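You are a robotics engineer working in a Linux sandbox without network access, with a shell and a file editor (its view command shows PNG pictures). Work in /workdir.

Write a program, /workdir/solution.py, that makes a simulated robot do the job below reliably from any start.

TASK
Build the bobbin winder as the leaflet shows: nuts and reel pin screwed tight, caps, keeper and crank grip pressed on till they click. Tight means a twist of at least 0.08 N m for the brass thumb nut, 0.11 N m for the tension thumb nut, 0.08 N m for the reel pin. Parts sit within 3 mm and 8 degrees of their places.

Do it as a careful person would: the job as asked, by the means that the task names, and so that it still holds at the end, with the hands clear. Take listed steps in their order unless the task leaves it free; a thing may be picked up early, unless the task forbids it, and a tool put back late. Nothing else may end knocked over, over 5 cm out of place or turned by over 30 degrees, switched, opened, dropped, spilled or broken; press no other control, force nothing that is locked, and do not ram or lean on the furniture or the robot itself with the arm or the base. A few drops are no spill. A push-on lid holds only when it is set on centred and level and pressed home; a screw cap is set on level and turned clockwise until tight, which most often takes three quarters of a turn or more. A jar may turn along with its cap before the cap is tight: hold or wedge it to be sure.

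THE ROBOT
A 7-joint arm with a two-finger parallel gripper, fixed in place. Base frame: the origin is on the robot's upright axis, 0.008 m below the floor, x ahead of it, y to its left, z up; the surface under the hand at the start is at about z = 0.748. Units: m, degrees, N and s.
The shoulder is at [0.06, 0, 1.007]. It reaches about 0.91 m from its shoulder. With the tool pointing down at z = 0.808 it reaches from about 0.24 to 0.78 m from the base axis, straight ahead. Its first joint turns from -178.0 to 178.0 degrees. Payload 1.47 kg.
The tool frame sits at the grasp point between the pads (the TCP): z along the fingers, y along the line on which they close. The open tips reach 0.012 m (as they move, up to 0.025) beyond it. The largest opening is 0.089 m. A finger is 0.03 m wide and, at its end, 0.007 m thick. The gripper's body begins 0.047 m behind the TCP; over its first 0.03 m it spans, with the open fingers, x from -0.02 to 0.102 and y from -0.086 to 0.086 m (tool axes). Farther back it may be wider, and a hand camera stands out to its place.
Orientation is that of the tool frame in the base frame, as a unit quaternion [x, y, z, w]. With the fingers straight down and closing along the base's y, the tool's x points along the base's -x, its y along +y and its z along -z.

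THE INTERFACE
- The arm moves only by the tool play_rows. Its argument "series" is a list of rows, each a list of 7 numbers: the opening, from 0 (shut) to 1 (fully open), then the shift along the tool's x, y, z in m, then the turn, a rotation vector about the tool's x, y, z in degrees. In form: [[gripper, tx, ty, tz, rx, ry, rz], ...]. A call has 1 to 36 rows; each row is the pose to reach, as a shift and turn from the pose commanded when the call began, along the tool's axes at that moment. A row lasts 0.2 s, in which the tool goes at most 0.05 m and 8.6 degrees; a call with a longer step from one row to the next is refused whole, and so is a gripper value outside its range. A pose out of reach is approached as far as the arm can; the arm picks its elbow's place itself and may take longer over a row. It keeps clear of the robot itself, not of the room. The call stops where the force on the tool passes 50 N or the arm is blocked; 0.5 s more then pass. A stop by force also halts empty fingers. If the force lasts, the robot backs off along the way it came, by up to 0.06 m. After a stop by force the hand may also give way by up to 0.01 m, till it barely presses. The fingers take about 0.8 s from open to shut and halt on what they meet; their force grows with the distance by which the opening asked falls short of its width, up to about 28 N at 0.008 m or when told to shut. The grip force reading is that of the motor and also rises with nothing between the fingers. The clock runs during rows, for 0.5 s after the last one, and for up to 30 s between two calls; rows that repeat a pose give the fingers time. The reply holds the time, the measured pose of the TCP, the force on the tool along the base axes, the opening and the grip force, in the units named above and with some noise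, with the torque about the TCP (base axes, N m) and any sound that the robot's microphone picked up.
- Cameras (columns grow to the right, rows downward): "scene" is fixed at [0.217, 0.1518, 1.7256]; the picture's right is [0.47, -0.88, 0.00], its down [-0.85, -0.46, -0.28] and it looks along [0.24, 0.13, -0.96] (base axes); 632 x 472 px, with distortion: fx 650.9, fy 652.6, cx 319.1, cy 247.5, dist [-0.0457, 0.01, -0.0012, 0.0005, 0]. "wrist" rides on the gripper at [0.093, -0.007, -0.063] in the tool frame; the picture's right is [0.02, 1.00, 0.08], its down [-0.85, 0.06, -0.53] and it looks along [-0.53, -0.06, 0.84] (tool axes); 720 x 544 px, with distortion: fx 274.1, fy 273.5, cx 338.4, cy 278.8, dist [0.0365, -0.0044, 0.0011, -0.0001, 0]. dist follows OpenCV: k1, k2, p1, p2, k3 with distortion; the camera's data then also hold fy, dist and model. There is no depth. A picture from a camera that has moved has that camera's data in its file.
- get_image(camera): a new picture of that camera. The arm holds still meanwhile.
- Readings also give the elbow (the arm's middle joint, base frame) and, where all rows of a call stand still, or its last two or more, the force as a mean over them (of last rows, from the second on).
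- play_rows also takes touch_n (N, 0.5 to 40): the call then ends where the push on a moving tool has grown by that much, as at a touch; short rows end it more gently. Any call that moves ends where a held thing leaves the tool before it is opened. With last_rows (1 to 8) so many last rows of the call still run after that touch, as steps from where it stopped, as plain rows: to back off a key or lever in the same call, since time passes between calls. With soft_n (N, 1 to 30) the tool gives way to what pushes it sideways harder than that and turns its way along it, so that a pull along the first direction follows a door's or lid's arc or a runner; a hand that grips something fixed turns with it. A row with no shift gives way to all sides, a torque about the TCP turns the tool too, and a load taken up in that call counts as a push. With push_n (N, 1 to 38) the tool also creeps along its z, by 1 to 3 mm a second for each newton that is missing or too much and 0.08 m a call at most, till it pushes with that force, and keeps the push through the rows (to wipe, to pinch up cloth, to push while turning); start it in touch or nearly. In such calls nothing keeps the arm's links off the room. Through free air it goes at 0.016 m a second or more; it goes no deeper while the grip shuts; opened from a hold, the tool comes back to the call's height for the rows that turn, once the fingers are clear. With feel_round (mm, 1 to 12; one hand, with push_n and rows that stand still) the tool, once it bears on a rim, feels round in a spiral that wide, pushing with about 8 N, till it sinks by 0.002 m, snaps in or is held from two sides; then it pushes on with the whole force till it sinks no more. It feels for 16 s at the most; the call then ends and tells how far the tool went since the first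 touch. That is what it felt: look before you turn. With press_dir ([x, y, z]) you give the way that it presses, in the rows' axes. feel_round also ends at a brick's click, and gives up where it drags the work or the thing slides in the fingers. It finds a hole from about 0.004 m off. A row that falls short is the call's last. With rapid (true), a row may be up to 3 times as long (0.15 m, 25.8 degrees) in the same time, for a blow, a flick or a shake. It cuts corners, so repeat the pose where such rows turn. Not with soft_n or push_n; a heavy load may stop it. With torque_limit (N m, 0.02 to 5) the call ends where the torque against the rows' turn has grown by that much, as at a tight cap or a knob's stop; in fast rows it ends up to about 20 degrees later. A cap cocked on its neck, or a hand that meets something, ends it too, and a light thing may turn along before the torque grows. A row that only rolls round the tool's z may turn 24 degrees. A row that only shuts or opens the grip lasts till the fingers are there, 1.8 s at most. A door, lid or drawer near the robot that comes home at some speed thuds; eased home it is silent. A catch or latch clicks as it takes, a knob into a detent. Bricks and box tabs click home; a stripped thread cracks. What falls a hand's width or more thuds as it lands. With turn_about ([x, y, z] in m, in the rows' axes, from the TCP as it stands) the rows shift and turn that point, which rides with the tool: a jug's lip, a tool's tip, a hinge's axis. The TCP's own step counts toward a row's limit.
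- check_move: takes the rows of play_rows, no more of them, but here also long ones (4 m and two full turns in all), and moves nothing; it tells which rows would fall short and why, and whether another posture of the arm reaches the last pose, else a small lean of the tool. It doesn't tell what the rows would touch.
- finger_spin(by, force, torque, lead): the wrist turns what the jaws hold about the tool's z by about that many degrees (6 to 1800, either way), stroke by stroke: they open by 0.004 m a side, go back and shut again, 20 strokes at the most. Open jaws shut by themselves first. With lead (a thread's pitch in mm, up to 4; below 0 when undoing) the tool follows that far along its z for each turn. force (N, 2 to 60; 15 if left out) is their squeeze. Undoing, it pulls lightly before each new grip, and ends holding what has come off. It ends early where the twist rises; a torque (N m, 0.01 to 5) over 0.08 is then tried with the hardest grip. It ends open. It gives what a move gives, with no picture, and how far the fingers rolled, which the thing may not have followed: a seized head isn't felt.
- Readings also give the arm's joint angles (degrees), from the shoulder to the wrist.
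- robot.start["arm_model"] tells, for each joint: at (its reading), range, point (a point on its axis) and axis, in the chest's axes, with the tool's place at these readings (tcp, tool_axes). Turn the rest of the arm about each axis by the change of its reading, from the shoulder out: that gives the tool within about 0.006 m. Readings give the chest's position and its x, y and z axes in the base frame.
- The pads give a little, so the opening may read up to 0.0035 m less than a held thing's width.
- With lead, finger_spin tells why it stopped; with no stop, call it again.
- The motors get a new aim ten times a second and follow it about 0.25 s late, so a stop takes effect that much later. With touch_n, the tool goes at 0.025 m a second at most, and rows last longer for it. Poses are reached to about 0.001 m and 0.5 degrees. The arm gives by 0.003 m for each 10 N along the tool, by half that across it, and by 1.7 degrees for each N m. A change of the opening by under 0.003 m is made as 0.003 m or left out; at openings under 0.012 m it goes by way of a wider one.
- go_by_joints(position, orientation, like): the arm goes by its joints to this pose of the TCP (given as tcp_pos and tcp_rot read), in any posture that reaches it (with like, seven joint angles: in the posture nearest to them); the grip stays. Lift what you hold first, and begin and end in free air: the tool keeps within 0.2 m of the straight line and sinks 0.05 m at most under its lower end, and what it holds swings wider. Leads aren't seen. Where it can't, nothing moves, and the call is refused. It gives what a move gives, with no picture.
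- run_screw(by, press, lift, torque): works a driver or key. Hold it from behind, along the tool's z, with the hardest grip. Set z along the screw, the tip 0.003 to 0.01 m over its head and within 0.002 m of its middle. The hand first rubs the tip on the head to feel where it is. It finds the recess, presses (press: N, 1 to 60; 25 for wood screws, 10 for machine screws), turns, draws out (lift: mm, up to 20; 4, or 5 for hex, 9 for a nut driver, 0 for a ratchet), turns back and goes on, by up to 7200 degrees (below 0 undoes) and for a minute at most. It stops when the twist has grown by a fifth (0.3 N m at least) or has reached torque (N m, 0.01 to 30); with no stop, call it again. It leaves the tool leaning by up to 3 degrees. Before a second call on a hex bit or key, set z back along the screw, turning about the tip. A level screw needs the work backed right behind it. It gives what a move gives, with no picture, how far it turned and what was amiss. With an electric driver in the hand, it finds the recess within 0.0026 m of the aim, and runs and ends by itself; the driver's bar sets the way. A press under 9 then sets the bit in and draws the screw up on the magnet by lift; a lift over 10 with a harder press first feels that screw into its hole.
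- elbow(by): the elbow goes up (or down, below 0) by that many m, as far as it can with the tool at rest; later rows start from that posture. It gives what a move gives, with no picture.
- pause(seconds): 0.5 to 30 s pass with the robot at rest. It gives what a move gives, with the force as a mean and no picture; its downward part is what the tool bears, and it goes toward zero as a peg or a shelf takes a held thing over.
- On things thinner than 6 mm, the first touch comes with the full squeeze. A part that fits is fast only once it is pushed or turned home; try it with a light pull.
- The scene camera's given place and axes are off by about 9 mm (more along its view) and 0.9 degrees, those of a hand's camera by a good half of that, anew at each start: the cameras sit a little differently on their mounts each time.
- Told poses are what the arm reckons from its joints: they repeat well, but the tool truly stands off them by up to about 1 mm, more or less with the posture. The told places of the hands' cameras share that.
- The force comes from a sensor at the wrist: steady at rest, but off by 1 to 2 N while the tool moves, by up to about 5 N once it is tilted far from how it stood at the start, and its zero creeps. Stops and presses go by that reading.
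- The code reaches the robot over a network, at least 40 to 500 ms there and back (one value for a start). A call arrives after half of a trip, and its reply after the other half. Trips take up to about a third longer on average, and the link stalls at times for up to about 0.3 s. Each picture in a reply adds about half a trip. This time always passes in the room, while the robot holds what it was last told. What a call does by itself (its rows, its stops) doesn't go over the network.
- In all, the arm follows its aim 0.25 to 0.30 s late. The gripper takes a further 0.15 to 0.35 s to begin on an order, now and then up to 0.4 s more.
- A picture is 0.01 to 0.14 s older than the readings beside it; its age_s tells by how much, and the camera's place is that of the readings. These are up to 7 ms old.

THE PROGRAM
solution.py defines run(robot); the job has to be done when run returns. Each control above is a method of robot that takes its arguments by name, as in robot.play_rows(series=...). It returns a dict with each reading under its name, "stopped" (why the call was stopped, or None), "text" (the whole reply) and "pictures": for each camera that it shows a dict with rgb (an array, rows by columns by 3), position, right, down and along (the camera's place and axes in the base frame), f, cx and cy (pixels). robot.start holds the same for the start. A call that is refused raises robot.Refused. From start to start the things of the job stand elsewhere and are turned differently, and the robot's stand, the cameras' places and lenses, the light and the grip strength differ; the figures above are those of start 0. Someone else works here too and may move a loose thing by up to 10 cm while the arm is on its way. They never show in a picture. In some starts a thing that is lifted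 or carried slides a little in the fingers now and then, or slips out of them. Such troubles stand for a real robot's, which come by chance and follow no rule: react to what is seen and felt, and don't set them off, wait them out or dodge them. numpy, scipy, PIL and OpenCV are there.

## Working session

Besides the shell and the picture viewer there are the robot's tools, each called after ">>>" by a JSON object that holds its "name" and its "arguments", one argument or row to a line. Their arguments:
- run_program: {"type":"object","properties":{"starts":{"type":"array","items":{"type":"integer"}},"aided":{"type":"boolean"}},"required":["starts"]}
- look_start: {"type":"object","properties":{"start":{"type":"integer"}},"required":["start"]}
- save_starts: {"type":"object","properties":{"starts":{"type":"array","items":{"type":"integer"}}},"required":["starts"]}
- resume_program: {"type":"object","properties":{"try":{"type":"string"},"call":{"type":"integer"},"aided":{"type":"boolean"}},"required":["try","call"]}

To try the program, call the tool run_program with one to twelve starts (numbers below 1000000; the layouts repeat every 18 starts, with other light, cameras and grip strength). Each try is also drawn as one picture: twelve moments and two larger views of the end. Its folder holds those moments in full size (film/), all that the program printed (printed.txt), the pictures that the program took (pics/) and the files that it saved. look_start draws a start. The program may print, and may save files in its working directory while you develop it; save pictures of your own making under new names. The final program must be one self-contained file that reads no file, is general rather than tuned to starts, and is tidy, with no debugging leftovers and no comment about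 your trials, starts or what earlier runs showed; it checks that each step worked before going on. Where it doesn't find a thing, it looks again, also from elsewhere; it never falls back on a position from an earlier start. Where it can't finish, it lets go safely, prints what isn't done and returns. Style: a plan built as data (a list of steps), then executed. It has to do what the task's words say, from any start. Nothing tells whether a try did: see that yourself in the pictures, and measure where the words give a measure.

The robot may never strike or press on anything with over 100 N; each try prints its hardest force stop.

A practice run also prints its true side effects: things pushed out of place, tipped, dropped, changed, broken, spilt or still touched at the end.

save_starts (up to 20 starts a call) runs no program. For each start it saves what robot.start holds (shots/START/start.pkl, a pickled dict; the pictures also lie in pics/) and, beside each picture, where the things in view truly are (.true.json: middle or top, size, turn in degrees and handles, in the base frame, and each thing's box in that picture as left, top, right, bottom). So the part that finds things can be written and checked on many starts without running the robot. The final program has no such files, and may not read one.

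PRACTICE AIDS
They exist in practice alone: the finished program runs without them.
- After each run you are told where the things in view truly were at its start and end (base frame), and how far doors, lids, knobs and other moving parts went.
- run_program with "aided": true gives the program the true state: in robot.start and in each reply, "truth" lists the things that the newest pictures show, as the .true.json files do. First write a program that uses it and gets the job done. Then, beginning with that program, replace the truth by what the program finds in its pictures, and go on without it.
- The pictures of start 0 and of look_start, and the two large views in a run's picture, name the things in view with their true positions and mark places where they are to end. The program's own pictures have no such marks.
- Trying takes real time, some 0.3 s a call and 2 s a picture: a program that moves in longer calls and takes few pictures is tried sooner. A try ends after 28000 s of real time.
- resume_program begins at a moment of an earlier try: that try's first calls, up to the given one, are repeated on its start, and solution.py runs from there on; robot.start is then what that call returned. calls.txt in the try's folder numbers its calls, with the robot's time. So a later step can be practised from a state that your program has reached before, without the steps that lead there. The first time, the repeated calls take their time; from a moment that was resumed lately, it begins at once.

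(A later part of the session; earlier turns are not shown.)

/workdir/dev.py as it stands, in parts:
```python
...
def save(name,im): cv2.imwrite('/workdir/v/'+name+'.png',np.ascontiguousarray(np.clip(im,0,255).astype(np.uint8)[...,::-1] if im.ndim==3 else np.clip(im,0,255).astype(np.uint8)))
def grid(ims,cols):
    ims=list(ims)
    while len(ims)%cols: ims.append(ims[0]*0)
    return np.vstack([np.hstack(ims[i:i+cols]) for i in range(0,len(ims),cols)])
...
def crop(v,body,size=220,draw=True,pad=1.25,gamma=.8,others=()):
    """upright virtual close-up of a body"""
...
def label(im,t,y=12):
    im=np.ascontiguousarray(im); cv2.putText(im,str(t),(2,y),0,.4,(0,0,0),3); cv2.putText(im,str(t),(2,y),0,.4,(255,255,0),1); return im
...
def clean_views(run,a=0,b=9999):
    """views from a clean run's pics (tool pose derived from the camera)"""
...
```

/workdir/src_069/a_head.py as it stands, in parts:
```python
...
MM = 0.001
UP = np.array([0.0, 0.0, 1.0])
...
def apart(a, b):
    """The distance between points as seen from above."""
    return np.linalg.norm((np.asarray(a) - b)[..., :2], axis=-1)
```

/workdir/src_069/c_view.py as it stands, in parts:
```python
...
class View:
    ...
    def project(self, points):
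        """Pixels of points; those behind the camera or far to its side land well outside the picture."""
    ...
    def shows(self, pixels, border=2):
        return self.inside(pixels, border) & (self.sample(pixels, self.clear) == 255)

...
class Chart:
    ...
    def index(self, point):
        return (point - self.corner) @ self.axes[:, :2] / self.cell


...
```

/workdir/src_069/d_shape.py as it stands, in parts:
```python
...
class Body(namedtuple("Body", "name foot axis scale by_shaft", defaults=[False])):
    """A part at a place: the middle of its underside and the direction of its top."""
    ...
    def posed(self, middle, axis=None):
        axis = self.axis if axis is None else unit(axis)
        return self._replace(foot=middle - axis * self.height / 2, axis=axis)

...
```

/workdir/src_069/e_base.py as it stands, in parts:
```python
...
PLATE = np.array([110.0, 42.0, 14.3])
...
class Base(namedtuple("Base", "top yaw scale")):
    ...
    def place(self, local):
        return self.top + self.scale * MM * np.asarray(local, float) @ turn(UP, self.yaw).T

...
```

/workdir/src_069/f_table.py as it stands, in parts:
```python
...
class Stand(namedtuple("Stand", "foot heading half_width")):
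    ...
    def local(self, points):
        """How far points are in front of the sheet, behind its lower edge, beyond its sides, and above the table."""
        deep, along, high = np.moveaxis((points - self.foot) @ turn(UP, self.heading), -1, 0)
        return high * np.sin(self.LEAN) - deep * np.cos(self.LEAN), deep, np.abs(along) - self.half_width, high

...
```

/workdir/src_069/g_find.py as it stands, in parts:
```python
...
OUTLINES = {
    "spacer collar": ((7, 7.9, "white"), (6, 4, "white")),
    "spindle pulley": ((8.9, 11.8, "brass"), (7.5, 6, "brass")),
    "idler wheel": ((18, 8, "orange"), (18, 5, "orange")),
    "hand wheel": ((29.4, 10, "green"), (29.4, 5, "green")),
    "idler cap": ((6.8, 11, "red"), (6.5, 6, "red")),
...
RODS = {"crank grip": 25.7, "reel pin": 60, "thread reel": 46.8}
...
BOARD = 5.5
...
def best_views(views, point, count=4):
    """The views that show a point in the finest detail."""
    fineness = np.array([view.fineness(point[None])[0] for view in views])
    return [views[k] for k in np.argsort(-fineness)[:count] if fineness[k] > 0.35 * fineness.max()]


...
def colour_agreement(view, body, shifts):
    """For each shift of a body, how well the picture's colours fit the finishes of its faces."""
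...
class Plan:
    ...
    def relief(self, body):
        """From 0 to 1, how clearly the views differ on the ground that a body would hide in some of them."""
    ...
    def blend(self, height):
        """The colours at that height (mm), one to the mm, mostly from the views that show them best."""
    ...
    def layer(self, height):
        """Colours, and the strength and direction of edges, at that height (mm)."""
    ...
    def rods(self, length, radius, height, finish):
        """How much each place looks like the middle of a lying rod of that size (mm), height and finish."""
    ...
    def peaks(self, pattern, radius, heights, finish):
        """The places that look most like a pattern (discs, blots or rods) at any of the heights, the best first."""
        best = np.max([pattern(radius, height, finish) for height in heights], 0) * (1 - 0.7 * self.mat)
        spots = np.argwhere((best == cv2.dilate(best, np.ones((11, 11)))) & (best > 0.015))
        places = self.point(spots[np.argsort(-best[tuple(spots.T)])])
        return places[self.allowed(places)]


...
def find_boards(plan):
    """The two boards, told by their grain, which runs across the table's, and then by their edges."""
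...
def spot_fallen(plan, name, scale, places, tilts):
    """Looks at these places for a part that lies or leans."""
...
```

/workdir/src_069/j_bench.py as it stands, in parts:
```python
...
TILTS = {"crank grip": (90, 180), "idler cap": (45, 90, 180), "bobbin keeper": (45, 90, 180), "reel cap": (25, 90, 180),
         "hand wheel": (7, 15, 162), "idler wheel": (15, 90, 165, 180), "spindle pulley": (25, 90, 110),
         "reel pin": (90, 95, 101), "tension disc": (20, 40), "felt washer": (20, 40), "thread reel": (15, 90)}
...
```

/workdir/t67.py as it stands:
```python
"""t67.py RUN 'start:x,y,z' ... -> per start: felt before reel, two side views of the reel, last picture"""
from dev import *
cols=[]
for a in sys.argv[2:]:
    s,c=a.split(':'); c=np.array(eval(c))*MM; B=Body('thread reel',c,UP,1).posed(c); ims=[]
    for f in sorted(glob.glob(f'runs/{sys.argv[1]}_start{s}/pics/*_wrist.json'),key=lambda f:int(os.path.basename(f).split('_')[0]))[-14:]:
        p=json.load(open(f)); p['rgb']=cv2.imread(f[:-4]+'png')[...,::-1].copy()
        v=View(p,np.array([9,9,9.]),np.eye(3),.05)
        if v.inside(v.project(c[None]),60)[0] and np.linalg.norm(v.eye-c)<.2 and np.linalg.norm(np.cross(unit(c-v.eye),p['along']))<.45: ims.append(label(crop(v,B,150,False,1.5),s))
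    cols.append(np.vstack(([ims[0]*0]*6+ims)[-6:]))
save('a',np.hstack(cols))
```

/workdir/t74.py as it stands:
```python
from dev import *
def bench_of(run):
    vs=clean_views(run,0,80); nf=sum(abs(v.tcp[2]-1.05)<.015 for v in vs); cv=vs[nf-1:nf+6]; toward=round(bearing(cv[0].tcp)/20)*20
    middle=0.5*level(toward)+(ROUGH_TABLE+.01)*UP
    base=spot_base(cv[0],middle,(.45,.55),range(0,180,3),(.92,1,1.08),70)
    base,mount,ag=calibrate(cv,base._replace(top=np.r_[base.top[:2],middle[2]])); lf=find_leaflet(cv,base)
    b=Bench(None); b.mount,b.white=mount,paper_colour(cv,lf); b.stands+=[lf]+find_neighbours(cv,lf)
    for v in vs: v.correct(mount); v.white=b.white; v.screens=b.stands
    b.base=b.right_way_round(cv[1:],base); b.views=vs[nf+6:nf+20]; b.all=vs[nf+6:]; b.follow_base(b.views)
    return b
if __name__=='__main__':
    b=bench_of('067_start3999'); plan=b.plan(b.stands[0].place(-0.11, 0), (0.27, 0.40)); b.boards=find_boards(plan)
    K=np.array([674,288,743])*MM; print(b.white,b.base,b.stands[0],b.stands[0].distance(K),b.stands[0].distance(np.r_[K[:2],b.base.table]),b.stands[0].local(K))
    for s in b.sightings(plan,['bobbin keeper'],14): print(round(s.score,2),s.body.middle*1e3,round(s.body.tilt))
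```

View /workdir/v/a.png

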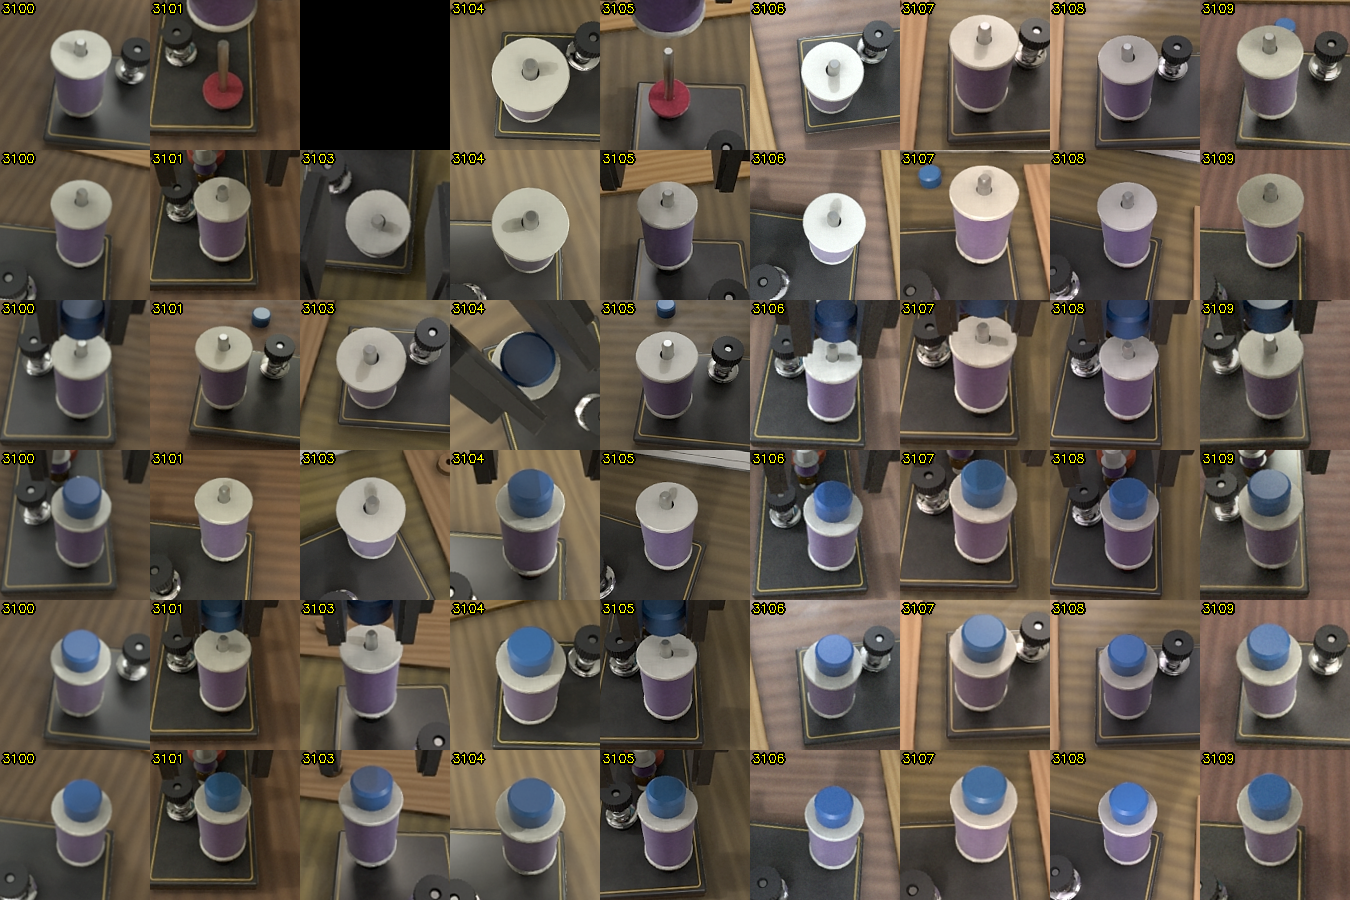

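>>> {"name": "run_program", "arguments": {
  "starts": [3110,3111,3112,3113,3114,3115,3116,3117,3118,3119,3120,3121]
}}

```text
start 3110: the program ran to its end; ended at 1568 s after 667 calls; force stops 0; side effects: none; picture: runs/069_start3110/film.png
truly, at the start (base frame, m): winder base middle [0.442, -0.176, 0.758], turned -85.0 degrees; spacer collar middle [0.26, 0.09, 0.742], turned 9.0 degrees; spacer collar middle [0.296, -0.172, 0.736], turned -12.0 degrees; spacer collar middle [0.37, 0.096, 0.742], turned -4.0 degrees; hand wheel middle [0.513, 0.079, 0.751], turned -46.0 degrees; idler wheel middle [0.301, -0.038, 0.745], turned 176.0 degrees; spindle pulley middle [0.239, -0.184, 0.749], turned 38.0 degrees; bobbin middle [0.326, -0.214, 0.738], turned -79.0 degrees; tension disc middle [0.345, -0.358, 0.747], turned 99.0 degrees; tension disc middle [0.35, -0.429, 0.747], turned 84.0 degrees; tension spring middle [0.555, -0.408, 0.744], turned -2.0 degrees; felt washer middle [0.471, -0.417, 0.748], turned -90.0 degrees; thread reel middle [0.321, -0.294, 0.756], turned 120.0 degrees; brass thumb nut middle [0.362, -0.171, 0.738], turned 94.0 degrees; crank grip middle [0.352, -0.112, 0.739], turned 55.0 degrees; idler cap middle [0.264, -0.094, 0.738], turned -126.0 degrees
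truly, at the end (base frame, m): winder base middle [0.441, -0.176, 0.758], turned -86.0 degrees; spacer collar middle [0.442, -0.185, 0.751], turned -16.0 degrees; hand wheel middle [0.436, -0.103, 0.768], turned -85.0 degrees; idler wheel middle [0.439, -0.156, 0.762], turned -149.0 degrees; spindle pulley middle [0.442, -0.185, 0.771], turned 41.0 degrees; bobbin middle [0.442, -0.185, 0.773], turned -13.0 degrees; tension disc middle [0.426, -0.228, 0.756], turned 110.0 degrees; tension disc middle [0.426, -0.227, 0.759], turned 106.0 degrees; tension spring middle [0.426, -0.229, 0.767], turned -14.0 degrees; thread reel middle [0.464, -0.265, 0.794], turned 134.0 degrees; brass thumb nut middle [0.436, -0.103, 0.782], turned 3.0 degrees; crank grip middle [0.438, -0.127, 0.779], turned 172.0 degrees; idler cap middle [0.44, -0.156, 0.776], turned -120.0 degrees; bobbin keeper middle [0.442, -0.185, 0.786], turned -117.0 degrees; tension thumb nut middle [0.426, -0.227, 0.779], turned -89.0 degrees; reel cap middle [0.464, -0.264, 0.825], turned -132.0 degrees
brass thumb nut: tight at 0.28 N m
tension thumb nut: tight at 0.24 N m
reel pin: tight at 0.16 N m
The bobbin winder is built.

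start 3111: the program ran to its end; ended at 2407 s after 988 calls; force stops 0; side effects: none; picture: runs/069_start3111/film.png
truly, at the start (base frame, m): winder base middle [0.448, -0.083, 0.758], turned -19.0 degrees; spacer collar middle [0.381, 0.093, 0.743], turned -173.0 degrees; spacer collar middle [0.375, 0.121, 0.743], turned -172.0 degrees; spacer collar middle [0.505, 0.207, 0.737], turned 127.0 degrees; hand wheel middle [0.516, 0.134, 0.751], turned 129.0 degrees; idler wheel middle [0.658, 0.179, 0.74], turned 30.0 degrees; spindle pulley middle [0.557, 0.029, 0.749], turned 93.0 degrees; bobbin middle [0.37, -0.191, 0.739], turned 175.0 degrees; tension disc middle [0.389, -0.274, 0.747], turned -95.0 degrees; tension disc middle [0.39, -0.341, 0.747], turned 98.0 degrees; tension spring middle [0.3, -0.066, 0.739], turned -139.0 degrees; felt washer middle [0.504, -0.339, 0.748], turned 99.0 degrees; thread reel middle [0.459, -0.347, 0.762], turned 15.0 degrees; brass thumb nut middle [0.56, -0.021, 0.738], turned 176.0 degrees; crank grip middle [0.291, 0.184, 0.74], turned -95.0 degrees; idler cap middle [0.543, -0.187, 0.739], turned 131.0 degrees
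truly, at the end (base frame, m): winder base middle [0.448, -0.083, 0.758], turned -20.0 degrees; spacer collar middle [0.456, -0.086, 0.75], turned 14.0 degrees; hand wheel middle [0.384, -0.059, 0.767], turned -19.0 degrees; idler wheel middle [0.43, -0.076, 0.761], turned -98.0 degrees; spindle pulley middle [0.456, -0.085, 0.77], turned 143.0 degrees; bobbin middle [0.456, -0.085, 0.772], turned -56.0 degrees; tension disc middle [0.487, -0.115, 0.756], turned -65.0 degrees; tension disc middle [0.487, -0.115, 0.759], turned 127.0 degrees; tension spring middle [0.487, -0.115, 0.766], turned -134.0 degrees; felt washer middle [0.533, -0.097, 0.766], turned -170.0 degrees; thread reel middle [0.533, -0.097, 0.791], turned 56.0 degrees; brass thumb nut middle [0.384, -0.059, 0.78], turned 146.0 degrees; crank grip middle [0.405, -0.067, 0.777], turned 143.0 degrees; idler cap middle [0.431, -0.076, 0.774], turned -148.0 degrees; bobbin keeper middle [0.456, -0.085, 0.784], turned 73.0 degrees; tension thumb nut middle [0.487, -0.115, 0.777], turned 47.0 degrees
brass thumb nut: tight at 0.25 N m
crank grip: the crank grip was not found
crank grip: the fingers met something on their way to the crank grip
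tension thumb nut: tight at 0.21 N m
reel pin: tight at 0.17 N m
The bobbin winder is built.

start 3112: the program ran to its end; ended at 1568 s after 728 calls; force stops 0; side effects: none; picture: runs/069_start3112/film.png
truly, at the start (base frame, m): winder base middle [0.476, 0.16, 0.766], turned -52.0 degrees; spacer collar middle [0.272, 0.276, 0.751], turned 58.0 degrees; spacer collar middle [0.253, 0.221, 0.745], turned 81.0 degrees; spacer collar middle [0.268, 0.329, 0.751], turned 60.0 degrees; hand wheel middle [0.432, 0.407, 0.76], turned 94.0 degrees; idler wheel middle [0.5, 0.517, 0.748], turned 147.0 degrees; spindle pulley middle [0.366, 0.106, 0.757], turned 0.0 degrees; bobbin middle [0.337, 0.14, 0.747], turned 103.0 degrees; tension disc middle [0.565, 0.027, 0.755], turned 134.0 degrees; tension disc middle [0.609, -0.019, 0.755], turned -36.0 degrees; tension spring middle [0.585, -0.119, 0.747], turned -81.0 degrees; felt washer middle [0.689, 0.055, 0.756], turned 124.0 degrees; thread reel middle [0.616, 0.193, 0.764], turned 157.0 degrees; brass thumb nut middle [0.402, 0.34, 0.753], turned 93.0 degrees; crank grip middle [0.618, 0.264, 0.748], turned -25.0 degrees; idler cap middle [0.605, 0.071, 0.753], turned 7.0 degrees
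truly, at the end (base frame, m): winder base middle [0.475, 0.16, 0.766], turned -52.0 degrees; spacer collar middle [0.48, 0.153, 0.759], turned 21.0 degrees; hand wheel middle [0.435, 0.212, 0.775], turned -52.0 degrees; idler wheel middle [0.464, 0.174, 0.769], turned 85.0 degrees; spindle pulley middle [0.48, 0.153, 0.777], turned 6.0 degrees; bobbin middle [0.481, 0.154, 0.779], turned 130.0 degrees; tension disc middle [0.489, 0.113, 0.764], turned 143.0 degrees; tension disc middle [0.49, 0.113, 0.767], turned -16.0 degrees; tension spring middle [0.489, 0.112, 0.774], turned -54.0 degrees; felt washer middle [0.537, 0.105, 0.774], turned 73.0 degrees; thread reel middle [0.537, 0.105, 0.798], turned 145.0 degrees; brass thumb nut middle [0.435, 0.212, 0.787], turned -69.0 degrees; crank grip middle [0.448, 0.195, 0.784], turned 98.0 degrees; idler cap middle [0.464, 0.174, 0.782], turned 35.0 degrees; bobbin keeper middle [0.48, 0.153, 0.791], turned 153.0 degrees; tension thumb nut middle [0.49, 0.113, 0.785], turned -72.0 degrees
spacer collar: the spacer collar is no longer where it was
brass thumb nut: tight at 0.22 N m
tension thumb nut: tight at 0.22 N m
reel pin: tight at 0.17 N m
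The bobbin winder is built.

start 3113: the program ran to its end; ended at 1448 s after 684 calls; force stops 0; side effects: none; picture: runs/069_start3113/film.png
truly, at the start (base frame, m): winder base middle [0.402, -0.234, 0.768], turned -93.0 degrees; spacer collar middle [0.351, -0.423, 0.753], turned 66.0 degrees; spacer collar middle [0.405, 0.051, 0.747], turned -42.0 degrees; spacer collar middle [0.47, -0.215, 0.747], turned -92.0 degrees; hand wheel middle [0.502, -0.003, 0.762], turned 43.0 degrees; idler wheel middle [0.39, -0.074, 0.756], turned -173.0 degrees; spindle pulley middle [0.313, -0.157, 0.759], turned -109.0 degrees; bobbin middle [0.171, -0.499, 0.749], turned 69.0 degrees; tension disc middle [0.286, -0.394, 0.757], turned 81.0 degrees; tension disc middle [0.278, -0.462, 0.757], turned 67.0 degrees; tension spring middle [0.158, -0.537, 0.749], turned 166.0 degrees; felt washer middle [0.395, -0.477, 0.758], turned -86.0 degrees; thread reel middle [0.283, -0.303, 0.766], turned 133.0 degrees; brass thumb nut middle [0.307, -0.251, 0.748], turned -82.0 degrees; crank grip middle [0.329, 0.028, 0.756], turned -12.0 degrees; idler cap middle [0.267, -0.013, 0.755], turned -85.0 degrees
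truly, at the end (base frame, m): winder base middle [0.401, -0.234, 0.768], turned -93.0 degrees; spacer collar middle [0.401, -0.243, 0.761], turned 135.0 degrees; hand wheel middle [0.405, -0.163, 0.778], turned -94.0 degrees; idler wheel middle [0.403, -0.214, 0.772], turned -175.0 degrees; spindle pulley middle [0.401, -0.243, 0.781], turned -102.0 degrees; bobbin middle [0.401, -0.243, 0.783], turned 115.0 degrees; tension disc middle [0.38, -0.281, 0.766], turned 102.0 degrees; tension disc middle [0.38, -0.281, 0.769], turned 98.0 degrees; tension spring middle [0.38, -0.282, 0.777], turned -162.0 degrees; felt washer middle [0.412, -0.321, 0.777], turned -19.0 degrees; thread reel middle [0.412, -0.323, 0.803], turned 140.0 degrees; brass thumb nut middle [0.405, -0.163, 0.791], turned 21.0 degrees; crank grip middle [0.404, -0.186, 0.788], turned -164.0 degrees; idler cap middle [0.402, -0.214, 0.786], turned -130.0 degrees; bobbin keeper middle [0.401, -0.243, 0.796], turned -129.0 degrees; tension thumb nut middle [0.38, -0.281, 0.789], turned 144.0 degrees
brass thumb nut: tight at 0.26 N m
tension thumb nut: tight at 0.23 N m
reel pin: tight at 0.18 N m
The bobbin winder is built.

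start 3114: the program ran to its end; ended at 1510 s after 725 calls; force stops 0; side effects: none; picture: runs/069_start3114/film.png
truly, at the start (base frame, m): winder base middle [0.467, 0.29, 0.774], turned -34.0 degrees; spacer collar middle [0.394, 0.24, 0.752], turned -127.0 degrees; spacer collar middle [0.491, 0.424, 0.752], turned 7.0 degrees; spacer collar middle [0.485, 0.377, 0.752], turned 163.0 degrees; hand wheel middle [0.348, 0.512, 0.767], turned -33.0 degrees; idler wheel middle [0.379, 0.446, 0.761], turned -25.0 degrees; spindle pulley middle [0.325, 0.232, 0.764], turned 177.0 degrees; bobbin middle [0.322, 0.308, 0.754], turned -35.0 degrees; tension disc middle [0.524, 0.107, 0.763], turned 135.0 degrees; tension disc middle [0.572, 0.056, 0.763], turned -34.0 degrees; tension spring middle [0.46, 0.144, 0.754], turned 15.0 degrees; felt washer middle [0.661, 0.137, 0.763], turned -36.0 degrees; thread reel middle [0.564, 0.326, 0.772], turned -66.0 degrees; brass thumb nut middle [0.444, 0.605, 0.753], turned -54.0 degrees; crank grip middle [0.614, 0.28, 0.755], turned 136.0 degrees; idler cap middle [0.261, 0.319, 0.76], turned 96.0 degrees
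truly, at the end (base frame, m): winder base middle [0.466, 0.289, 0.774], turned -35.0 degrees; spacer collar middle [0.473, 0.284, 0.766], turned 76.0 degrees; hand wheel middle [0.407, 0.33, 0.784], turned -36.0 degrees; idler wheel middle [0.45, 0.301, 0.778], turned -20.0 degrees; spindle pulley middle [0.473, 0.284, 0.787], turned 173.0 degrees; bobbin middle [0.474, 0.284, 0.789], turned -101.0 degrees; tension disc middle [0.496, 0.246, 0.772], turned 152.0 degrees; tension disc middle [0.495, 0.245, 0.775], turned -19.0 degrees; tension spring middle [0.497, 0.246, 0.783], turned 23.0 degrees; felt washer middle [0.548, 0.251, 0.783], turned 10.0 degrees; thread reel middle [0.548, 0.251, 0.809], turned -61.0 degrees; brass thumb nut middle [0.407, 0.331, 0.797], turned 14.0 degrees; crank grip middle [0.426, 0.317, 0.794], turned -19.0 degrees; idler cap middle [0.45, 0.301, 0.792], turned 82.0 degrees; bobbin keeper middle [0.473, 0.284, 0.802], turned 86.0 degrees; tension thumb nut middle [0.496, 0.245, 0.795], turned -162.0 degrees
brass thumb nut: tight at 0.26 N m
crank grip: the crank grip is no longer where it was
tension thumb nut: tight at 0.22 N m
reel pin: tight at 0.17 N m
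The bobbin winder is built.

start 3115: the program ran to its end; ended at 1716 s after 767 calls; force stops 0; side effects: none; picture: runs/069_start3115/film.png
truly, at the start (base frame, m): winder base middle [0.498, 0.259, 0.765], turned -140.0 degrees; spacer collar middle [0.252, 0.285, 0.743], turned -22.0 degrees; spacer collar middle [0.361, 0.294, 0.743], turned 131.0 degrees; spacer collar middle [0.484, 0.121, 0.743], turned 52.0 degrees; hand wheel middle [0.434, 0.396, 0.758], turned -81.0 degrees; idler wheel middle [0.275, 0.414, 0.752], turned 160.0 degrees; spindle pulley middle [0.35, 0.247, 0.755], turned -135.0 degrees; bobbin middle [0.595, 0.231, 0.745], turned -96.0 degrees; tension disc middle [0.582, 0.117, 0.754], turned 140.0 degrees; tension disc middle [0.632, 0.068, 0.754], turned 147.0 degrees; tension spring middle [0.625, 0.34, 0.745], turned -24.0 degrees; felt washer middle [0.715, 0.154, 0.754], turned -27.0 degrees; thread reel middle [0.653, 0.294, 0.763], turned 38.0 degrees; brass thumb nut middle [0.54, 0.427, 0.745], turned -110.0 degrees; crank grip middle [0.415, 0.441, 0.752], turned 48.0 degrees; idler cap middle [0.493, 0.596, 0.745], turned 120.0 degrees
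truly, at the end (base frame, m): winder base middle [0.498, 0.259, 0.765], turned -140.0 degrees; spacer collar middle [0.491, 0.253, 0.757], turned -40.0 degrees; hand wheel middle [0.553, 0.305, 0.775], turned -143.0 degrees; idler wheel middle [0.513, 0.272, 0.769], turned -119.0 degrees; spindle pulley middle [0.491, 0.253, 0.778], turned -148.0 degrees; bobbin middle [0.491, 0.253, 0.779], turned -177.0 degrees; tension disc middle [0.448, 0.242, 0.763], turned 159.0 degrees; tension disc middle [0.448, 0.242, 0.766], turned 175.0 degrees; thread reel middle [0.441, 0.191, 0.8], turned 107.0 degrees; brass thumb nut middle [0.553, 0.305, 0.788], turned 21.0 degrees; crank grip middle [0.534, 0.29, 0.785], turned 174.0 degrees; idler cap middle [0.513, 0.272, 0.782], turned 2.0 degrees; bobbin keeper middle [0.491, 0.253, 0.792], turned 49.0 degrees; tension thumb nut middle [0.448, 0.242, 0.785], turned 65.0 degrees; reel cap middle [0.44, 0.19, 0.83], turned -45.0 degrees; winder parts board middle [0.651, 0.138, 0.748], turned -44.0 degrees
brass thumb nut: tight at 0.27 N m
crank grip: the crank grip is no longer where it was
tension thumb nut: tight at 0.22 N m
reel pin: tight at 0.17 N m
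reel cap: the reel cap is no longer where it was
The bobbin winder is built.

start 3116: the program ran to its end; ended at 1500 s after 724 calls; force stops 0; side effects: none; picture: runs/069_start3116/film.png
truly, at the start (base frame, m): winder base middle [0.396, -0.285, 0.761], turned -95.0 degrees; spacer collar middle [0.313, -0.179, 0.74], turned 142.0 degrees; spacer collar middle [0.336, -0.145, 0.74], turned 101.0 degrees; spacer collar middle [0.26, -0.004, 0.743], turned -35.0 degrees; hand wheel middle [0.506, -0.029, 0.755], turned 101.0 degrees; idler wheel middle [0.49, -0.22, 0.743], turned -19.0 degrees; spindle pulley middle [0.317, -0.24, 0.751], turned 95.0 degrees; bobbin middle [0.269, -0.3, 0.742], turned 24.0 degrees; tension disc middle [0.288, -0.462, 0.75], turned -112.0 degrees; tension disc middle [0.286, -0.529, 0.75], turned -88.0 degrees; tension spring middle [0.304, -0.367, 0.742], turned 66.0 degrees; felt washer middle [0.399, -0.532, 0.75], turned 69.0 degrees; thread reel middle [0.229, -0.347, 0.759], turned 69.0 degrees; brass thumb nut middle [0.477, -0.38, 0.741], turned -114.0 degrees; crank grip middle [0.237, -0.244, 0.743], turned -87.0 degrees; idler cap middle [0.221, -0.025, 0.742], turned -54.0 degrees
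truly, at the end (base frame, m): winder base middle [0.396, -0.285, 0.761], turned -94.0 degrees; spacer collar middle [0.395, -0.293, 0.753], turned -117.0 degrees; hand wheel middle [0.4, -0.217, 0.77], turned -96.0 degrees; idler wheel middle [0.397, -0.266, 0.764], turned -13.0 degrees; spindle pulley middle [0.395, -0.294, 0.773], turned 93.0 degrees; bobbin middle [0.395, -0.294, 0.775], turned 91.0 degrees; tension disc middle [0.375, -0.331, 0.759], turned -98.0 degrees; tension disc middle [0.375, -0.331, 0.762], turned -74.0 degrees; tension spring middle [0.375, -0.332, 0.769], turned 66.0 degrees; felt washer middle [0.405, -0.37, 0.769], turned 6.0 degrees; thread reel middle [0.406, -0.37, 0.794], turned 84.0 degrees; brass thumb nut middle [0.401, -0.217, 0.783], turned 123.0 degrees; crank grip middle [0.398, -0.239, 0.78], turned 133.0 degrees; idler cap middle [0.397, -0.266, 0.777], turned -127.0 degrees; bobbin keeper middle [0.395, -0.294, 0.787], turned -169.0 degrees; tension thumb nut middle [0.375, -0.331, 0.78], turned -75.0 degrees
brass thumb nut: tight at 0.21 N m
tension thumb nut: tight at 0.21 N m
reel pin: tight at 0.16 N m
The bobbin winder is built.

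start 3117: the program ran to its end; ended at 1541 s after 676 calls; force stops 0; side effects: none; picture: runs/069_start3117/film.png
truly, at the start (base frame, m): winder base middle [0.552, 0.218, 0.762], turned -42.0 degrees; spacer collar middle [0.45, 0.123, 0.74], turned 72.0 degrees; spacer collar middle [0.626, 0.313, 0.74], turned -136.0 degrees; spacer collar middle [0.328, 0.282, 0.746], turned 148.0 degrees; hand wheel middle [0.406, 0.433, 0.755], turned -83.0 degrees; idler wheel middle [0.286, 0.255, 0.749], turned -73.0 degrees; spindle pulley middle [0.391, 0.19, 0.753], turned -11.0 degrees; bobbin middle [0.452, 0.19, 0.742], turned 3.0 degrees; tension disc middle [0.62, 0.05, 0.751], turned -37.0 degrees; tension disc middle [0.67, 0.001, 0.751], turned 125.0 degrees; tension spring middle [0.713, -0.047, 0.743], turned -49.0 degrees; felt washer middle [0.752, 0.087, 0.752], turned -56.0 degrees; thread reel middle [0.684, 0.241, 0.76], turned 146.0 degrees; brass thumb nut middle [0.574, 0.329, 0.742], turned 72.0 degrees; crank grip middle [0.498, 0.101, 0.744], turned 11.0 degrees; idler cap middle [0.444, 0.345, 0.748], turned 3.0 degrees
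truly, at the end (base frame, m): winder base middle [0.552, 0.218, 0.762], turned -42.0 degrees; spacer collar middle [0.558, 0.212, 0.755], turned 100.0 degrees; hand wheel middle [0.499, 0.265, 0.772], turned -43.0 degrees; idler wheel middle [0.537, 0.23, 0.766], turned -125.0 degrees; spindle pulley middle [0.558, 0.212, 0.775], turned -25.0 degrees; bobbin middle [0.558, 0.212, 0.777], turned 41.0 degrees; tension disc middle [0.576, 0.171, 0.76], turned -27.0 degrees; tension disc middle [0.577, 0.171, 0.763], turned 132.0 degrees; thread reel middle [0.629, 0.171, 0.797], turned 144.0 degrees; brass thumb nut middle [0.498, 0.265, 0.786], turned -157.0 degrees; crank grip middle [0.516, 0.249, 0.782], turned 27.0 degrees; idler cap middle [0.537, 0.231, 0.78], turned 20.0 degrees; bobbin keeper middle [0.558, 0.212, 0.79], turned -50.0 degrees; tension thumb nut middle [0.576, 0.171, 0.783], turned -171.0 degrees; reel cap middle [0.628, 0.171, 0.828], turned 155.0 degrees; winder parts board middle [0.689, 0.071, 0.745], turned -44.0 degrees
brass thumb nut: tight at 0.24 N m
tension thumb nut: tight at 0.22 N m
reel pin: tight at 0.18 N m
The bobbin winder is built.

start 3118: the program ran to its end; ended at 1968 s after 806 calls; force stops 0; side effects: none; picture: runs/069_start3118/film.png
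truly, at the start (base frame, m): winder base middle [0.448, 0.26, 0.765], turned 53.0 degrees; spacer collar middle [0.258, 0.378, 0.75], turned -43.0 degrees; spacer collar middle [0.44, 0.613, 0.744], turned 143.0 degrees; spacer collar middle [0.219, 0.359, 0.744], turned 90.0 degrees; hand wheel middle [0.47, 0.669, 0.753], turned 141.0 degrees; idler wheel middle [0.526, 0.403, 0.747], turned -170.0 degrees; spindle pulley middle [0.192, 0.435, 0.756], turned 54.0 degrees; bobbin middle [0.375, 0.435, 0.752], turned 138.0 degrees; tension disc middle [0.565, 0.125, 0.754], turned 126.0 degrees; tension disc middle [0.608, 0.075, 0.754], turned 143.0 degrees; tension spring middle [0.329, 0.325, 0.746], turned -46.0 degrees; felt washer middle [0.693, 0.147, 0.755], turned -56.0 degrees; thread reel middle [0.588, 0.361, 0.763], turned 156.0 degrees; brass thumb nut middle [0.487, 0.448, 0.746], turned 105.0 degrees; crank grip middle [0.239, 0.323, 0.747], turned -132.0 degrees; idler cap middle [0.648, 0.3, 0.746], turned -147.0 degrees
truly, at the end (base frame, m): winder base middle [0.448, 0.259, 0.765], turned 53.0 degrees; spacer collar middle [0.453, 0.266, 0.757], turned 51.0 degrees; hand wheel middle [0.408, 0.205, 0.774], turned 55.0 degrees; idler wheel middle [0.437, 0.244, 0.768], turned 123.0 degrees; spindle pulley middle [0.453, 0.265, 0.777], turned -26.0 degrees; bobbin middle [0.453, 0.265, 0.778], turned -164.0 degrees; tension disc middle [0.49, 0.285, 0.763], turned 151.0 degrees; tension disc middle [0.49, 0.285, 0.766], turned 177.0 degrees; thread reel middle [0.485, 0.334, 0.798], turned 89.0 degrees; brass thumb nut middle [0.408, 0.205, 0.787], turned 89.0 degrees; crank grip middle [0.421, 0.223, 0.784], turned 53.0 degrees; idler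 cap middle [0.437, 0.244, 0.781], turned 143.0 degrees; bobbin keeper middle [0.453, 0.265, 0.791], turned -119.0 degrees; tension thumb nut middle [0.489, 0.286, 0.784], turned 122.0 degrees; reel cap middle [0.485, 0.334, 0.826], turned 56.0 degrees; winder leaflet middle [0.653, 0.46, 0.874], turned -48.0 degrees
brass thumb nut: tight at 0.27 N m
tension thumb nut: tight at 0.21 N m
reel pin: tight at 0.16 N m
The bobbin winder is built.

start 3119: the program ran to its end; ended at 1410 s after 673 calls; force stops 0; side effects: none; picture: runs/069_start3119/film.png
truly, at the start (base frame, m): winder base middle [0.473, 0.189, 0.76], turned -51.0 degrees; spacer collar middle [0.314, 0.302, 0.746], turned 46.0 degrees; spacer collar middle [0.379, 0.158, 0.74], turned -134.0 degrees; spacer collar middle [0.261, 0.272, 0.746], turned -64.0 degrees; hand wheel middle [0.318, 0.402, 0.754], turned -71.0 degrees; idler wheel middle [0.494, 0.287, 0.743], turned -139.0 degrees; spindle pulley middle [0.336, 0.27, 0.757], turned 127.0 degrees; bobbin middle [0.58, -0.097, 0.747], turned -149.0 degrees; tension disc middle [0.571, 0.007, 0.75], turned -59.0 degrees; tension disc middle [0.611, -0.043, 0.75], turned -38.0 degrees; tension spring middle [0.744, 0.051, 0.748], turned 72.0 degrees; felt washer middle [0.695, 0.028, 0.75], turned 142.0 degrees; thread reel middle [0.584, 0.187, 0.758], turned 117.0 degrees; brass thumb nut middle [0.411, 0.408, 0.747], turned 108.0 degrees; crank grip middle [0.398, 0.463, 0.749], turned 111.0 degrees; idler cap middle [0.372, 0.103, 0.742], turned 103.0 degrees
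truly, at the end (base frame, m): winder base middle [0.473, 0.188, 0.76], turned -52.0 degrees; spacer collar middle [0.478, 0.182, 0.753], turned -83.0 degrees; hand wheel middle [0.433, 0.24, 0.769], turned -49.0 degrees; idler wheel middle [0.462, 0.202, 0.763], turned -141.0 degrees; spindle pulley middle [0.478, 0.182, 0.772], turned 113.0 degrees; bobbin middle [0.478, 0.182, 0.773], turned -80.0 degrees; tension disc middle [0.487, 0.142, 0.758], turned -19.0 degrees; tension disc middle [0.488, 0.142, 0.761], turned -21.0 degrees; tension spring middle [0.488, 0.141, 0.768], turned 93.0 degrees; thread reel middle [0.535, 0.133, 0.792], turned 136.0 degrees; brass thumb nut middle [0.432, 0.24, 0.781], turned 165.0 degrees; crank grip middle [0.447, 0.223, 0.779], turned 170.0 degrees; idler cap middle [0.462, 0.202, 0.776], turned 101.0 degrees; bobbin keeper middle [0.478, 0.182, 0.785], turned 140.0 degrees; tension thumb nut middle [0.487, 0.142, 0.779], turned 68.0 degrees; reel cap middle [0.534, 0.133, 0.82], turned 74.0 degrees
brass thumb nut: tight at 0.21 N m
tension thumb nut: tight at 0.24 N m
reel pin: tight at 0.15 N m
The bobbin winder is built.

start 3120: the program ran to its end; ended at 1638 s after 662 calls; force stops 0; side effects: none; picture: runs/069_start3120/film.png
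truly, at the start (base frame, m): winder base middle [0.494, 0.296, 0.757], turned -47.0 degrees; spacer collar middle [0.595, 0.087, 0.742], turned 142.0 degrees; spacer collar middle [0.497, 0.441, 0.735], turned 12.0 degrees; spacer collar middle [0.274, 0.252, 0.741], turned 17.0 degrees; hand wheel middle [0.35, 0.487, 0.751], turned 143.0 degrees; idler wheel middle [0.357, 0.275, 0.738], turned -45.0 degrees; spindle pulley middle [0.494, 0.135, 0.748], turned 32.0 degrees; bobbin middle [0.804, 0.242, 0.737], turned 53.0 degrees; tension disc middle [0.571, 0.108, 0.746], turned -35.0 degrees; tension disc middle [0.628, 0.069, 0.746], turned 154.0 degrees; tension spring middle [0.236, 0.338, 0.743], turned -52.0 degrees; felt washer middle [0.694, 0.167, 0.747], turned -26.0 degrees; thread reel middle [0.429, 0.223, 0.755], turned 133.0 degrees; brass thumb nut middle [0.59, 0.325, 0.737], turned -14.0 degrees; crank grip middle [0.404, 0.597, 0.738], turned -139.0 degrees; idler cap middle [0.302, 0.424, 0.743], turned -121.0 degrees
truly, at the end (base frame, m): winder base middle [0.494, 0.295, 0.757], turned -47.0 degrees; hand wheel middle [0.445, 0.348, 0.767], turned -50.0 degrees; idler wheel middle [0.48, 0.31, 0.761], turned -21.0 degrees; spindle pulley middle [0.5, 0.289, 0.77], turned 33.0 degrees; bobbin middle [0.5, 0.289, 0.772], turned -27.0 degrees; tension disc middle [0.515, 0.247, 0.755], turned -22.0 degrees; tension disc middle [0.515, 0.247, 0.758], turned 177.0 degrees; tension spring middle [0.515, 0.247, 0.766], turned -88.0 degrees; felt washer middle [0.566, 0.243, 0.766], turned -31.0 degrees; thread reel middle [0.566, 0.242, 0.792], turned 128.0 degrees; brass thumb nut middle [0.445, 0.348, 0.781], turned 34.0 degrees;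 crank grip middle [0.461, 0.33, 0.777], turned -132.0 degrees; idler cap middle [0.481, 0.31, 0.775], turned -138.0 degrees; bobbin keeper middle [0.5, 0.289, 0.785], turned 62.0 degrees; tension thumb nut middle [0.514, 0.247, 0.778], turned -159.0 degrees; reel pin middle [0.566, 0.242, 0.786], turned -23.0 degrees
brass thumb nut: tight at 0.27 N m
tension thumb nut: tight at 0.24 N m
reel pin: tight at 0.17 N m
The bobbin winder is built.

start 3121: the program ran to its end; ended at 1578 s after 737 calls; force stops 0; side effects: none; picture: runs/069_start3121/film.png
truly, at the start (base frame, m): winder base middle [0.48, 0.21, 0.773], turned -81.0 degrees; spacer collar middle [0.396, 0.109, 0.751], turned 54.0 degrees; spacer collar middle [0.373, 0.323, 0.751], turned -52.0 degrees; spacer collar middle [0.391, 0.257, 0.751], turned 44.0 degrees; hand wheel middle [0.463, 0.436, 0.767], turned 45.0 degrees; idler wheel middle [0.347, 0.385, 0.76], turned 80.0 degrees; spindle pulley middle [0.273, 0.147, 0.764], turned -79.0 degrees; bobbin middle [0.357, 0.185, 0.753], turned 43.0 degrees; tension disc middle [0.38, 0.033, 0.762], turned 102.0 degrees; tension disc middle [0.381, -0.038, 0.762], turned -71.0 degrees; tension spring middle [0.333, 0.098, 0.753], turned 176.0 degrees; felt washer middle [0.501, -0.035, 0.763], turned 117.0 degrees; thread reel middle [0.672, -0.025, 0.771], turned -70.0 degrees; brass thumb nut middle [0.44, 0.38, 0.759], turned 161.0 degrees; crank grip middle [0.304, 0.233, 0.754], turned 94.0 degrees; idler cap middle [0.307, 0.153, 0.753], turned 100.0 degrees
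truly, at the end (base frame, m): winder base middle [0.48, 0.21, 0.773], turned -81.0 degrees; hand wheel middle [0.469, 0.282, 0.783], turned -80.0 degrees; idler wheel middle [0.476, 0.23, 0.777], turned 19.0 degrees; spindle pulley middle [0.481, 0.201, 0.786], turned -158.0 degrees; bobbin middle [0.481, 0.201, 0.788], turned -14.0 degrees; tension disc middle [0.469, 0.158, 0.771], turned 118.0 degrees; tension disc middle [0.469, 0.158, 0.774], turned -37.0 degrees; thread reel middle [0.51, 0.125, 0.809], turned -30.0 degrees; brass thumb nut middle [0.468, 0.282, 0.797], turned -115.0 degrees; crank grip middle [0.473, 0.258, 0.794], turned -130.0 degrees; idler cap middle [0.476, 0.23, 0.791], turned 79.0 degrees; bobbin keeper middle [0.481, 0.201, 0.801], turned 95.0 degrees; tension thumb nut middle [0.469, 0.158, 0.794], turned -119.0 degrees; reel cap middle [0.51, 0.124, 0.84], turned 110.0 degrees; winder leaflet middle [0.676, 0.233, 0.89], turned -87.0 degrees; winder parts board middle [0.445, -0.001, 0.756], turned -89.0 degrees
brass thumb nut: tight at 0.17 N m
tension thumb nut: tight at 0.24 N m
reel pin: the reel pin slipped from the fingers
reel pin: tight at 0.23 N m
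The bobbin winder is built.
```

```bash
cd /workdir; python3 t67.py 069 3110:464,-265,794 3111:533,-97,791 3112:537,105,798 3113:412,-323,803 3114:548,251,809 3115:441,191,800 3116:406,-370,794 3117:629,171,797 3118:485,334,798 3119:535,133,792 3120:566,242,792 3121:510,125,809; cat > t75.py <<'E'
from dev import *
vs=clean_views('069_start3111'); c=np.array([291,184,740])*MM; B=Body('thread reel',c,UP,1).posed(c)
sel=[v for v in vs if v.shows(v.project(c[None]),25)[0] and np.linalg.norm(v.eye-c)<.26]
print(len(vs),[v.n for v in sel])
save('b',grid([label(crop(v,B,130,False,1.6),v.n) for v in sel[:36]],12))
E
python3 t75.py
```

```text
202 [60, 68, 70, 76, 402, 445, 447, 450, 556, 559, 561, 616, 629, 631, 634, 639]
```

View /workdir/v/a.png

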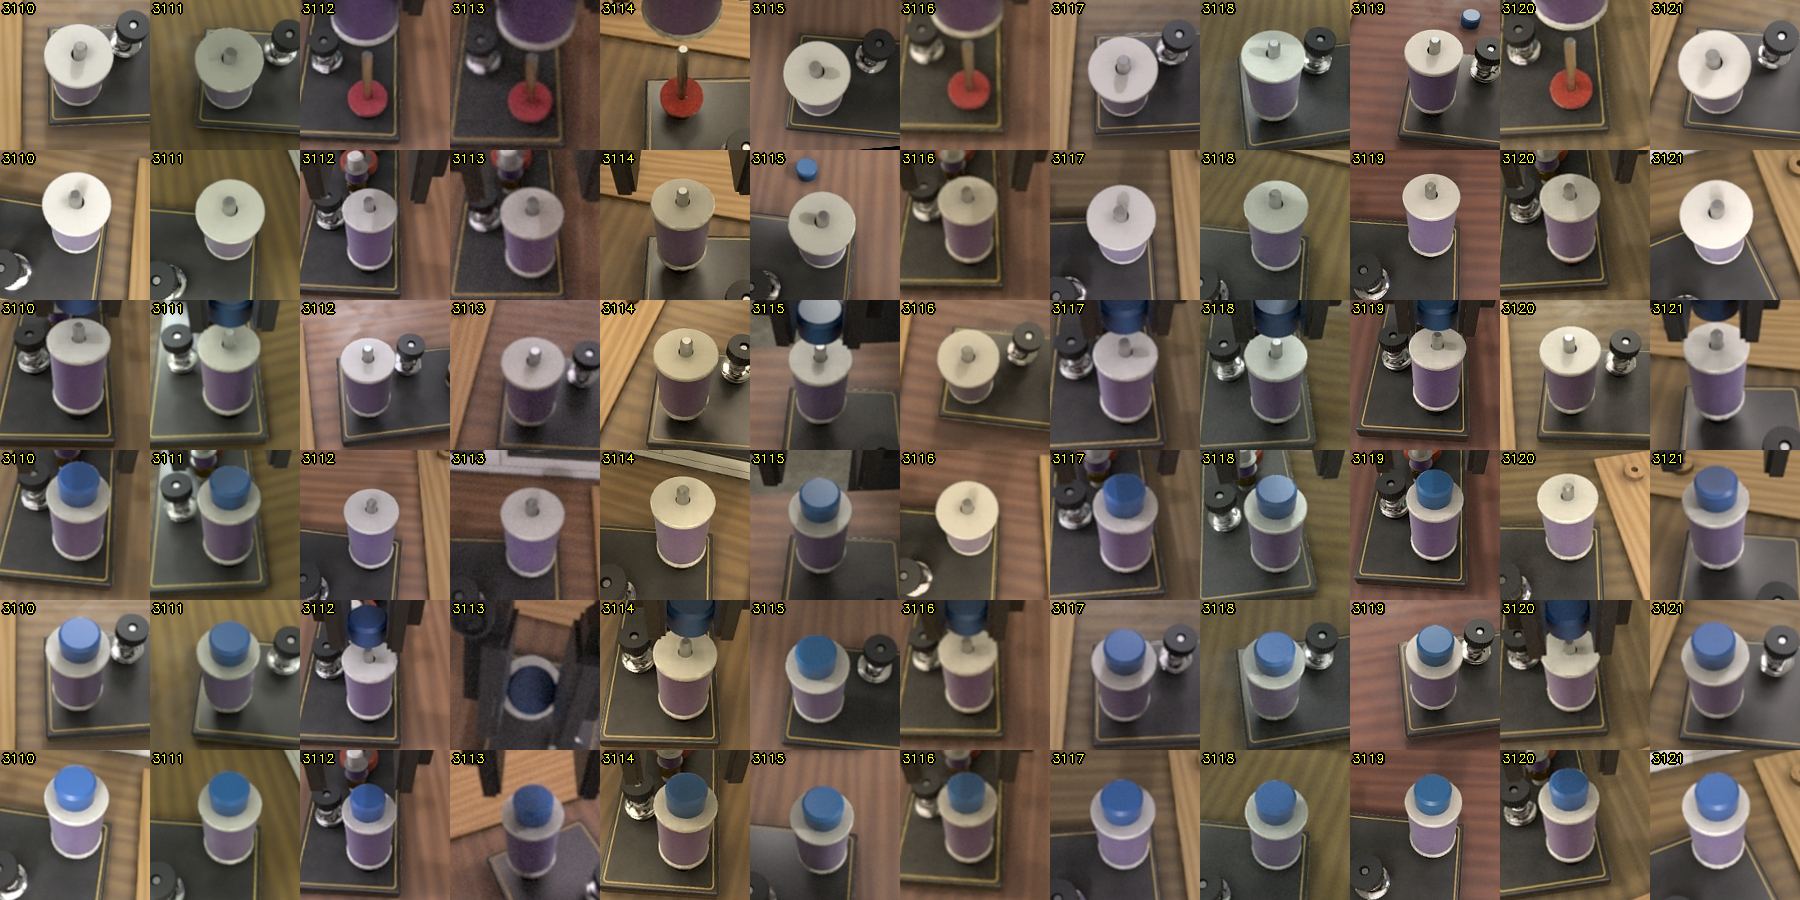

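View /workdir/v/b.png

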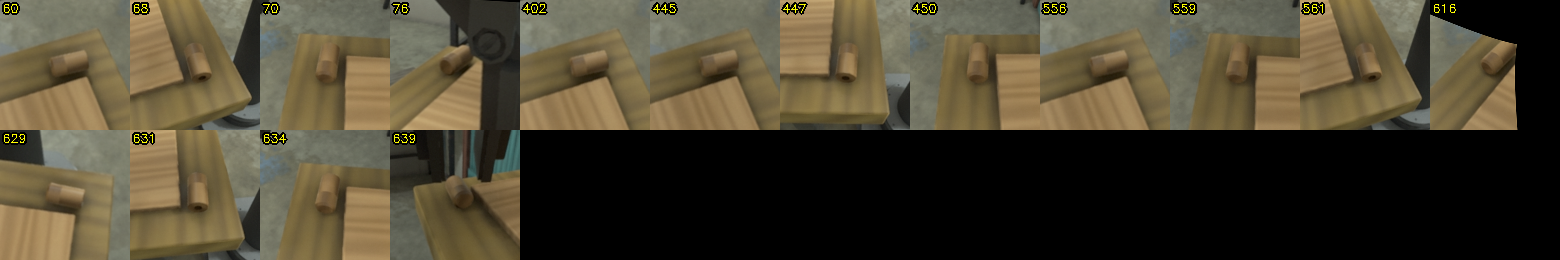

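```bash
cd /workdir && cat > t76.py <<'E'
from t74 import *
b=bench_of('069_start3111'); G=np.array([291,184,740])*MM; sc=b.base.scale
plan=b.plan(b.stands[0].place(-0.11, 0), (0.27, 0.40)); b.boards=find_boards(plan); print(b.white,b.stands[0].local(G)[1:3], b.base.table)
name='crank grip'; radius,_,finish=OUTLINES[name][1]; heights=sc*(min(radius,15)+np.array([-3,0,BOARD,PLATE[2]]))
for nm,pattern in (('discs',plan.discs),('rods',partial(plan.rods,sc*RODS[name]))):
    P=plan.peaks(pattern,sc*radius,heights,finish); d=apart(P,G); print(nm,len(P),[(int(k),round(d[k]*1e3)) for k in np.flatnonzero(d<.014)])
best=np.max([plan.rods(sc*RODS[name],sc*radius,h,finish) for h in heights],0)
ix=lambda p:tuple(np.round(plan.coarse.index(p)*8+3.5).astype(int))
print([(np.round(p[:2]*1e3).tolist(),round(float(best[ix(p)]),2)) for p in P[:8]], best[ix(G)])
print('hsv',plan.layer(7)[0][ix(G)], cv2.blur(plan.layer(7)[0],(9,9))[ix(G)])
for s in spot_fallen(plan,name,sc,[np.r_[G[:2],b.base.table]],TILTS[name]): print(round(s.score,2),s.body.middle*1e3,round(s.body.tilt),'relief',plan.relief(s.body),'col',[round(float(colour_agreement(v,s.body,np.zeros((1,3)))[0]),2) for v in best_views(b.views,G)])
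im=plan.blend(7); im=np.ascontiguousarray((255*(im/255)**.8).astype(np.uint8))
for k,p in enumerate(P[:8]): cv2.circle(im,ix(p)[::-1],16,(255,0,0),1); cv2.putText(im,str(k),(ix(p)[1]+16,ix(p)[0]),0,.4,(255,0,0))
save('a',im)
E
python3 t76.py
```

```text
[166. 169. 150.] (np.float64(-0.3235654067072885), np.float64(0.05573104270767115)) 0.7334794092104334
discs 1141 [(19, 10), (108, 4)]
rods 790 [(1, 2)]
[([586.0, -277.0], 0.55), ([293.0, 184.0], 0.54), ([400.0, -387.0], 0.51), ([586.0, -283.0], 0.48), ([581.0, -296.0], 0.47), ([587.0, -265.0], 0.47), ([414.0, -388.0], 0.47), ([420.0, -389.0], 0.47)] 0.40200296
hsv [29.8   0.46  0.67] [29.41  0.46  0.64]
0.29 [291.33 183.79 740.26] 90 relief 1.0 col [0.98, 0.73, 0.88, 0.49]
0.2 [288.59 183.62 739.39] 88 relief 0.0 col [1.0, 0.77, 0.92, 0.51]
0.21 [291.57 184.29 740.5 ] 90 relief 1.0 col [0.98, 0.74, 0.93, 0.53]
0.16 [291.1  183.72 740.03] 92 relief 1.0 col [0.95, 0.77, 0.87, 0.58]
```

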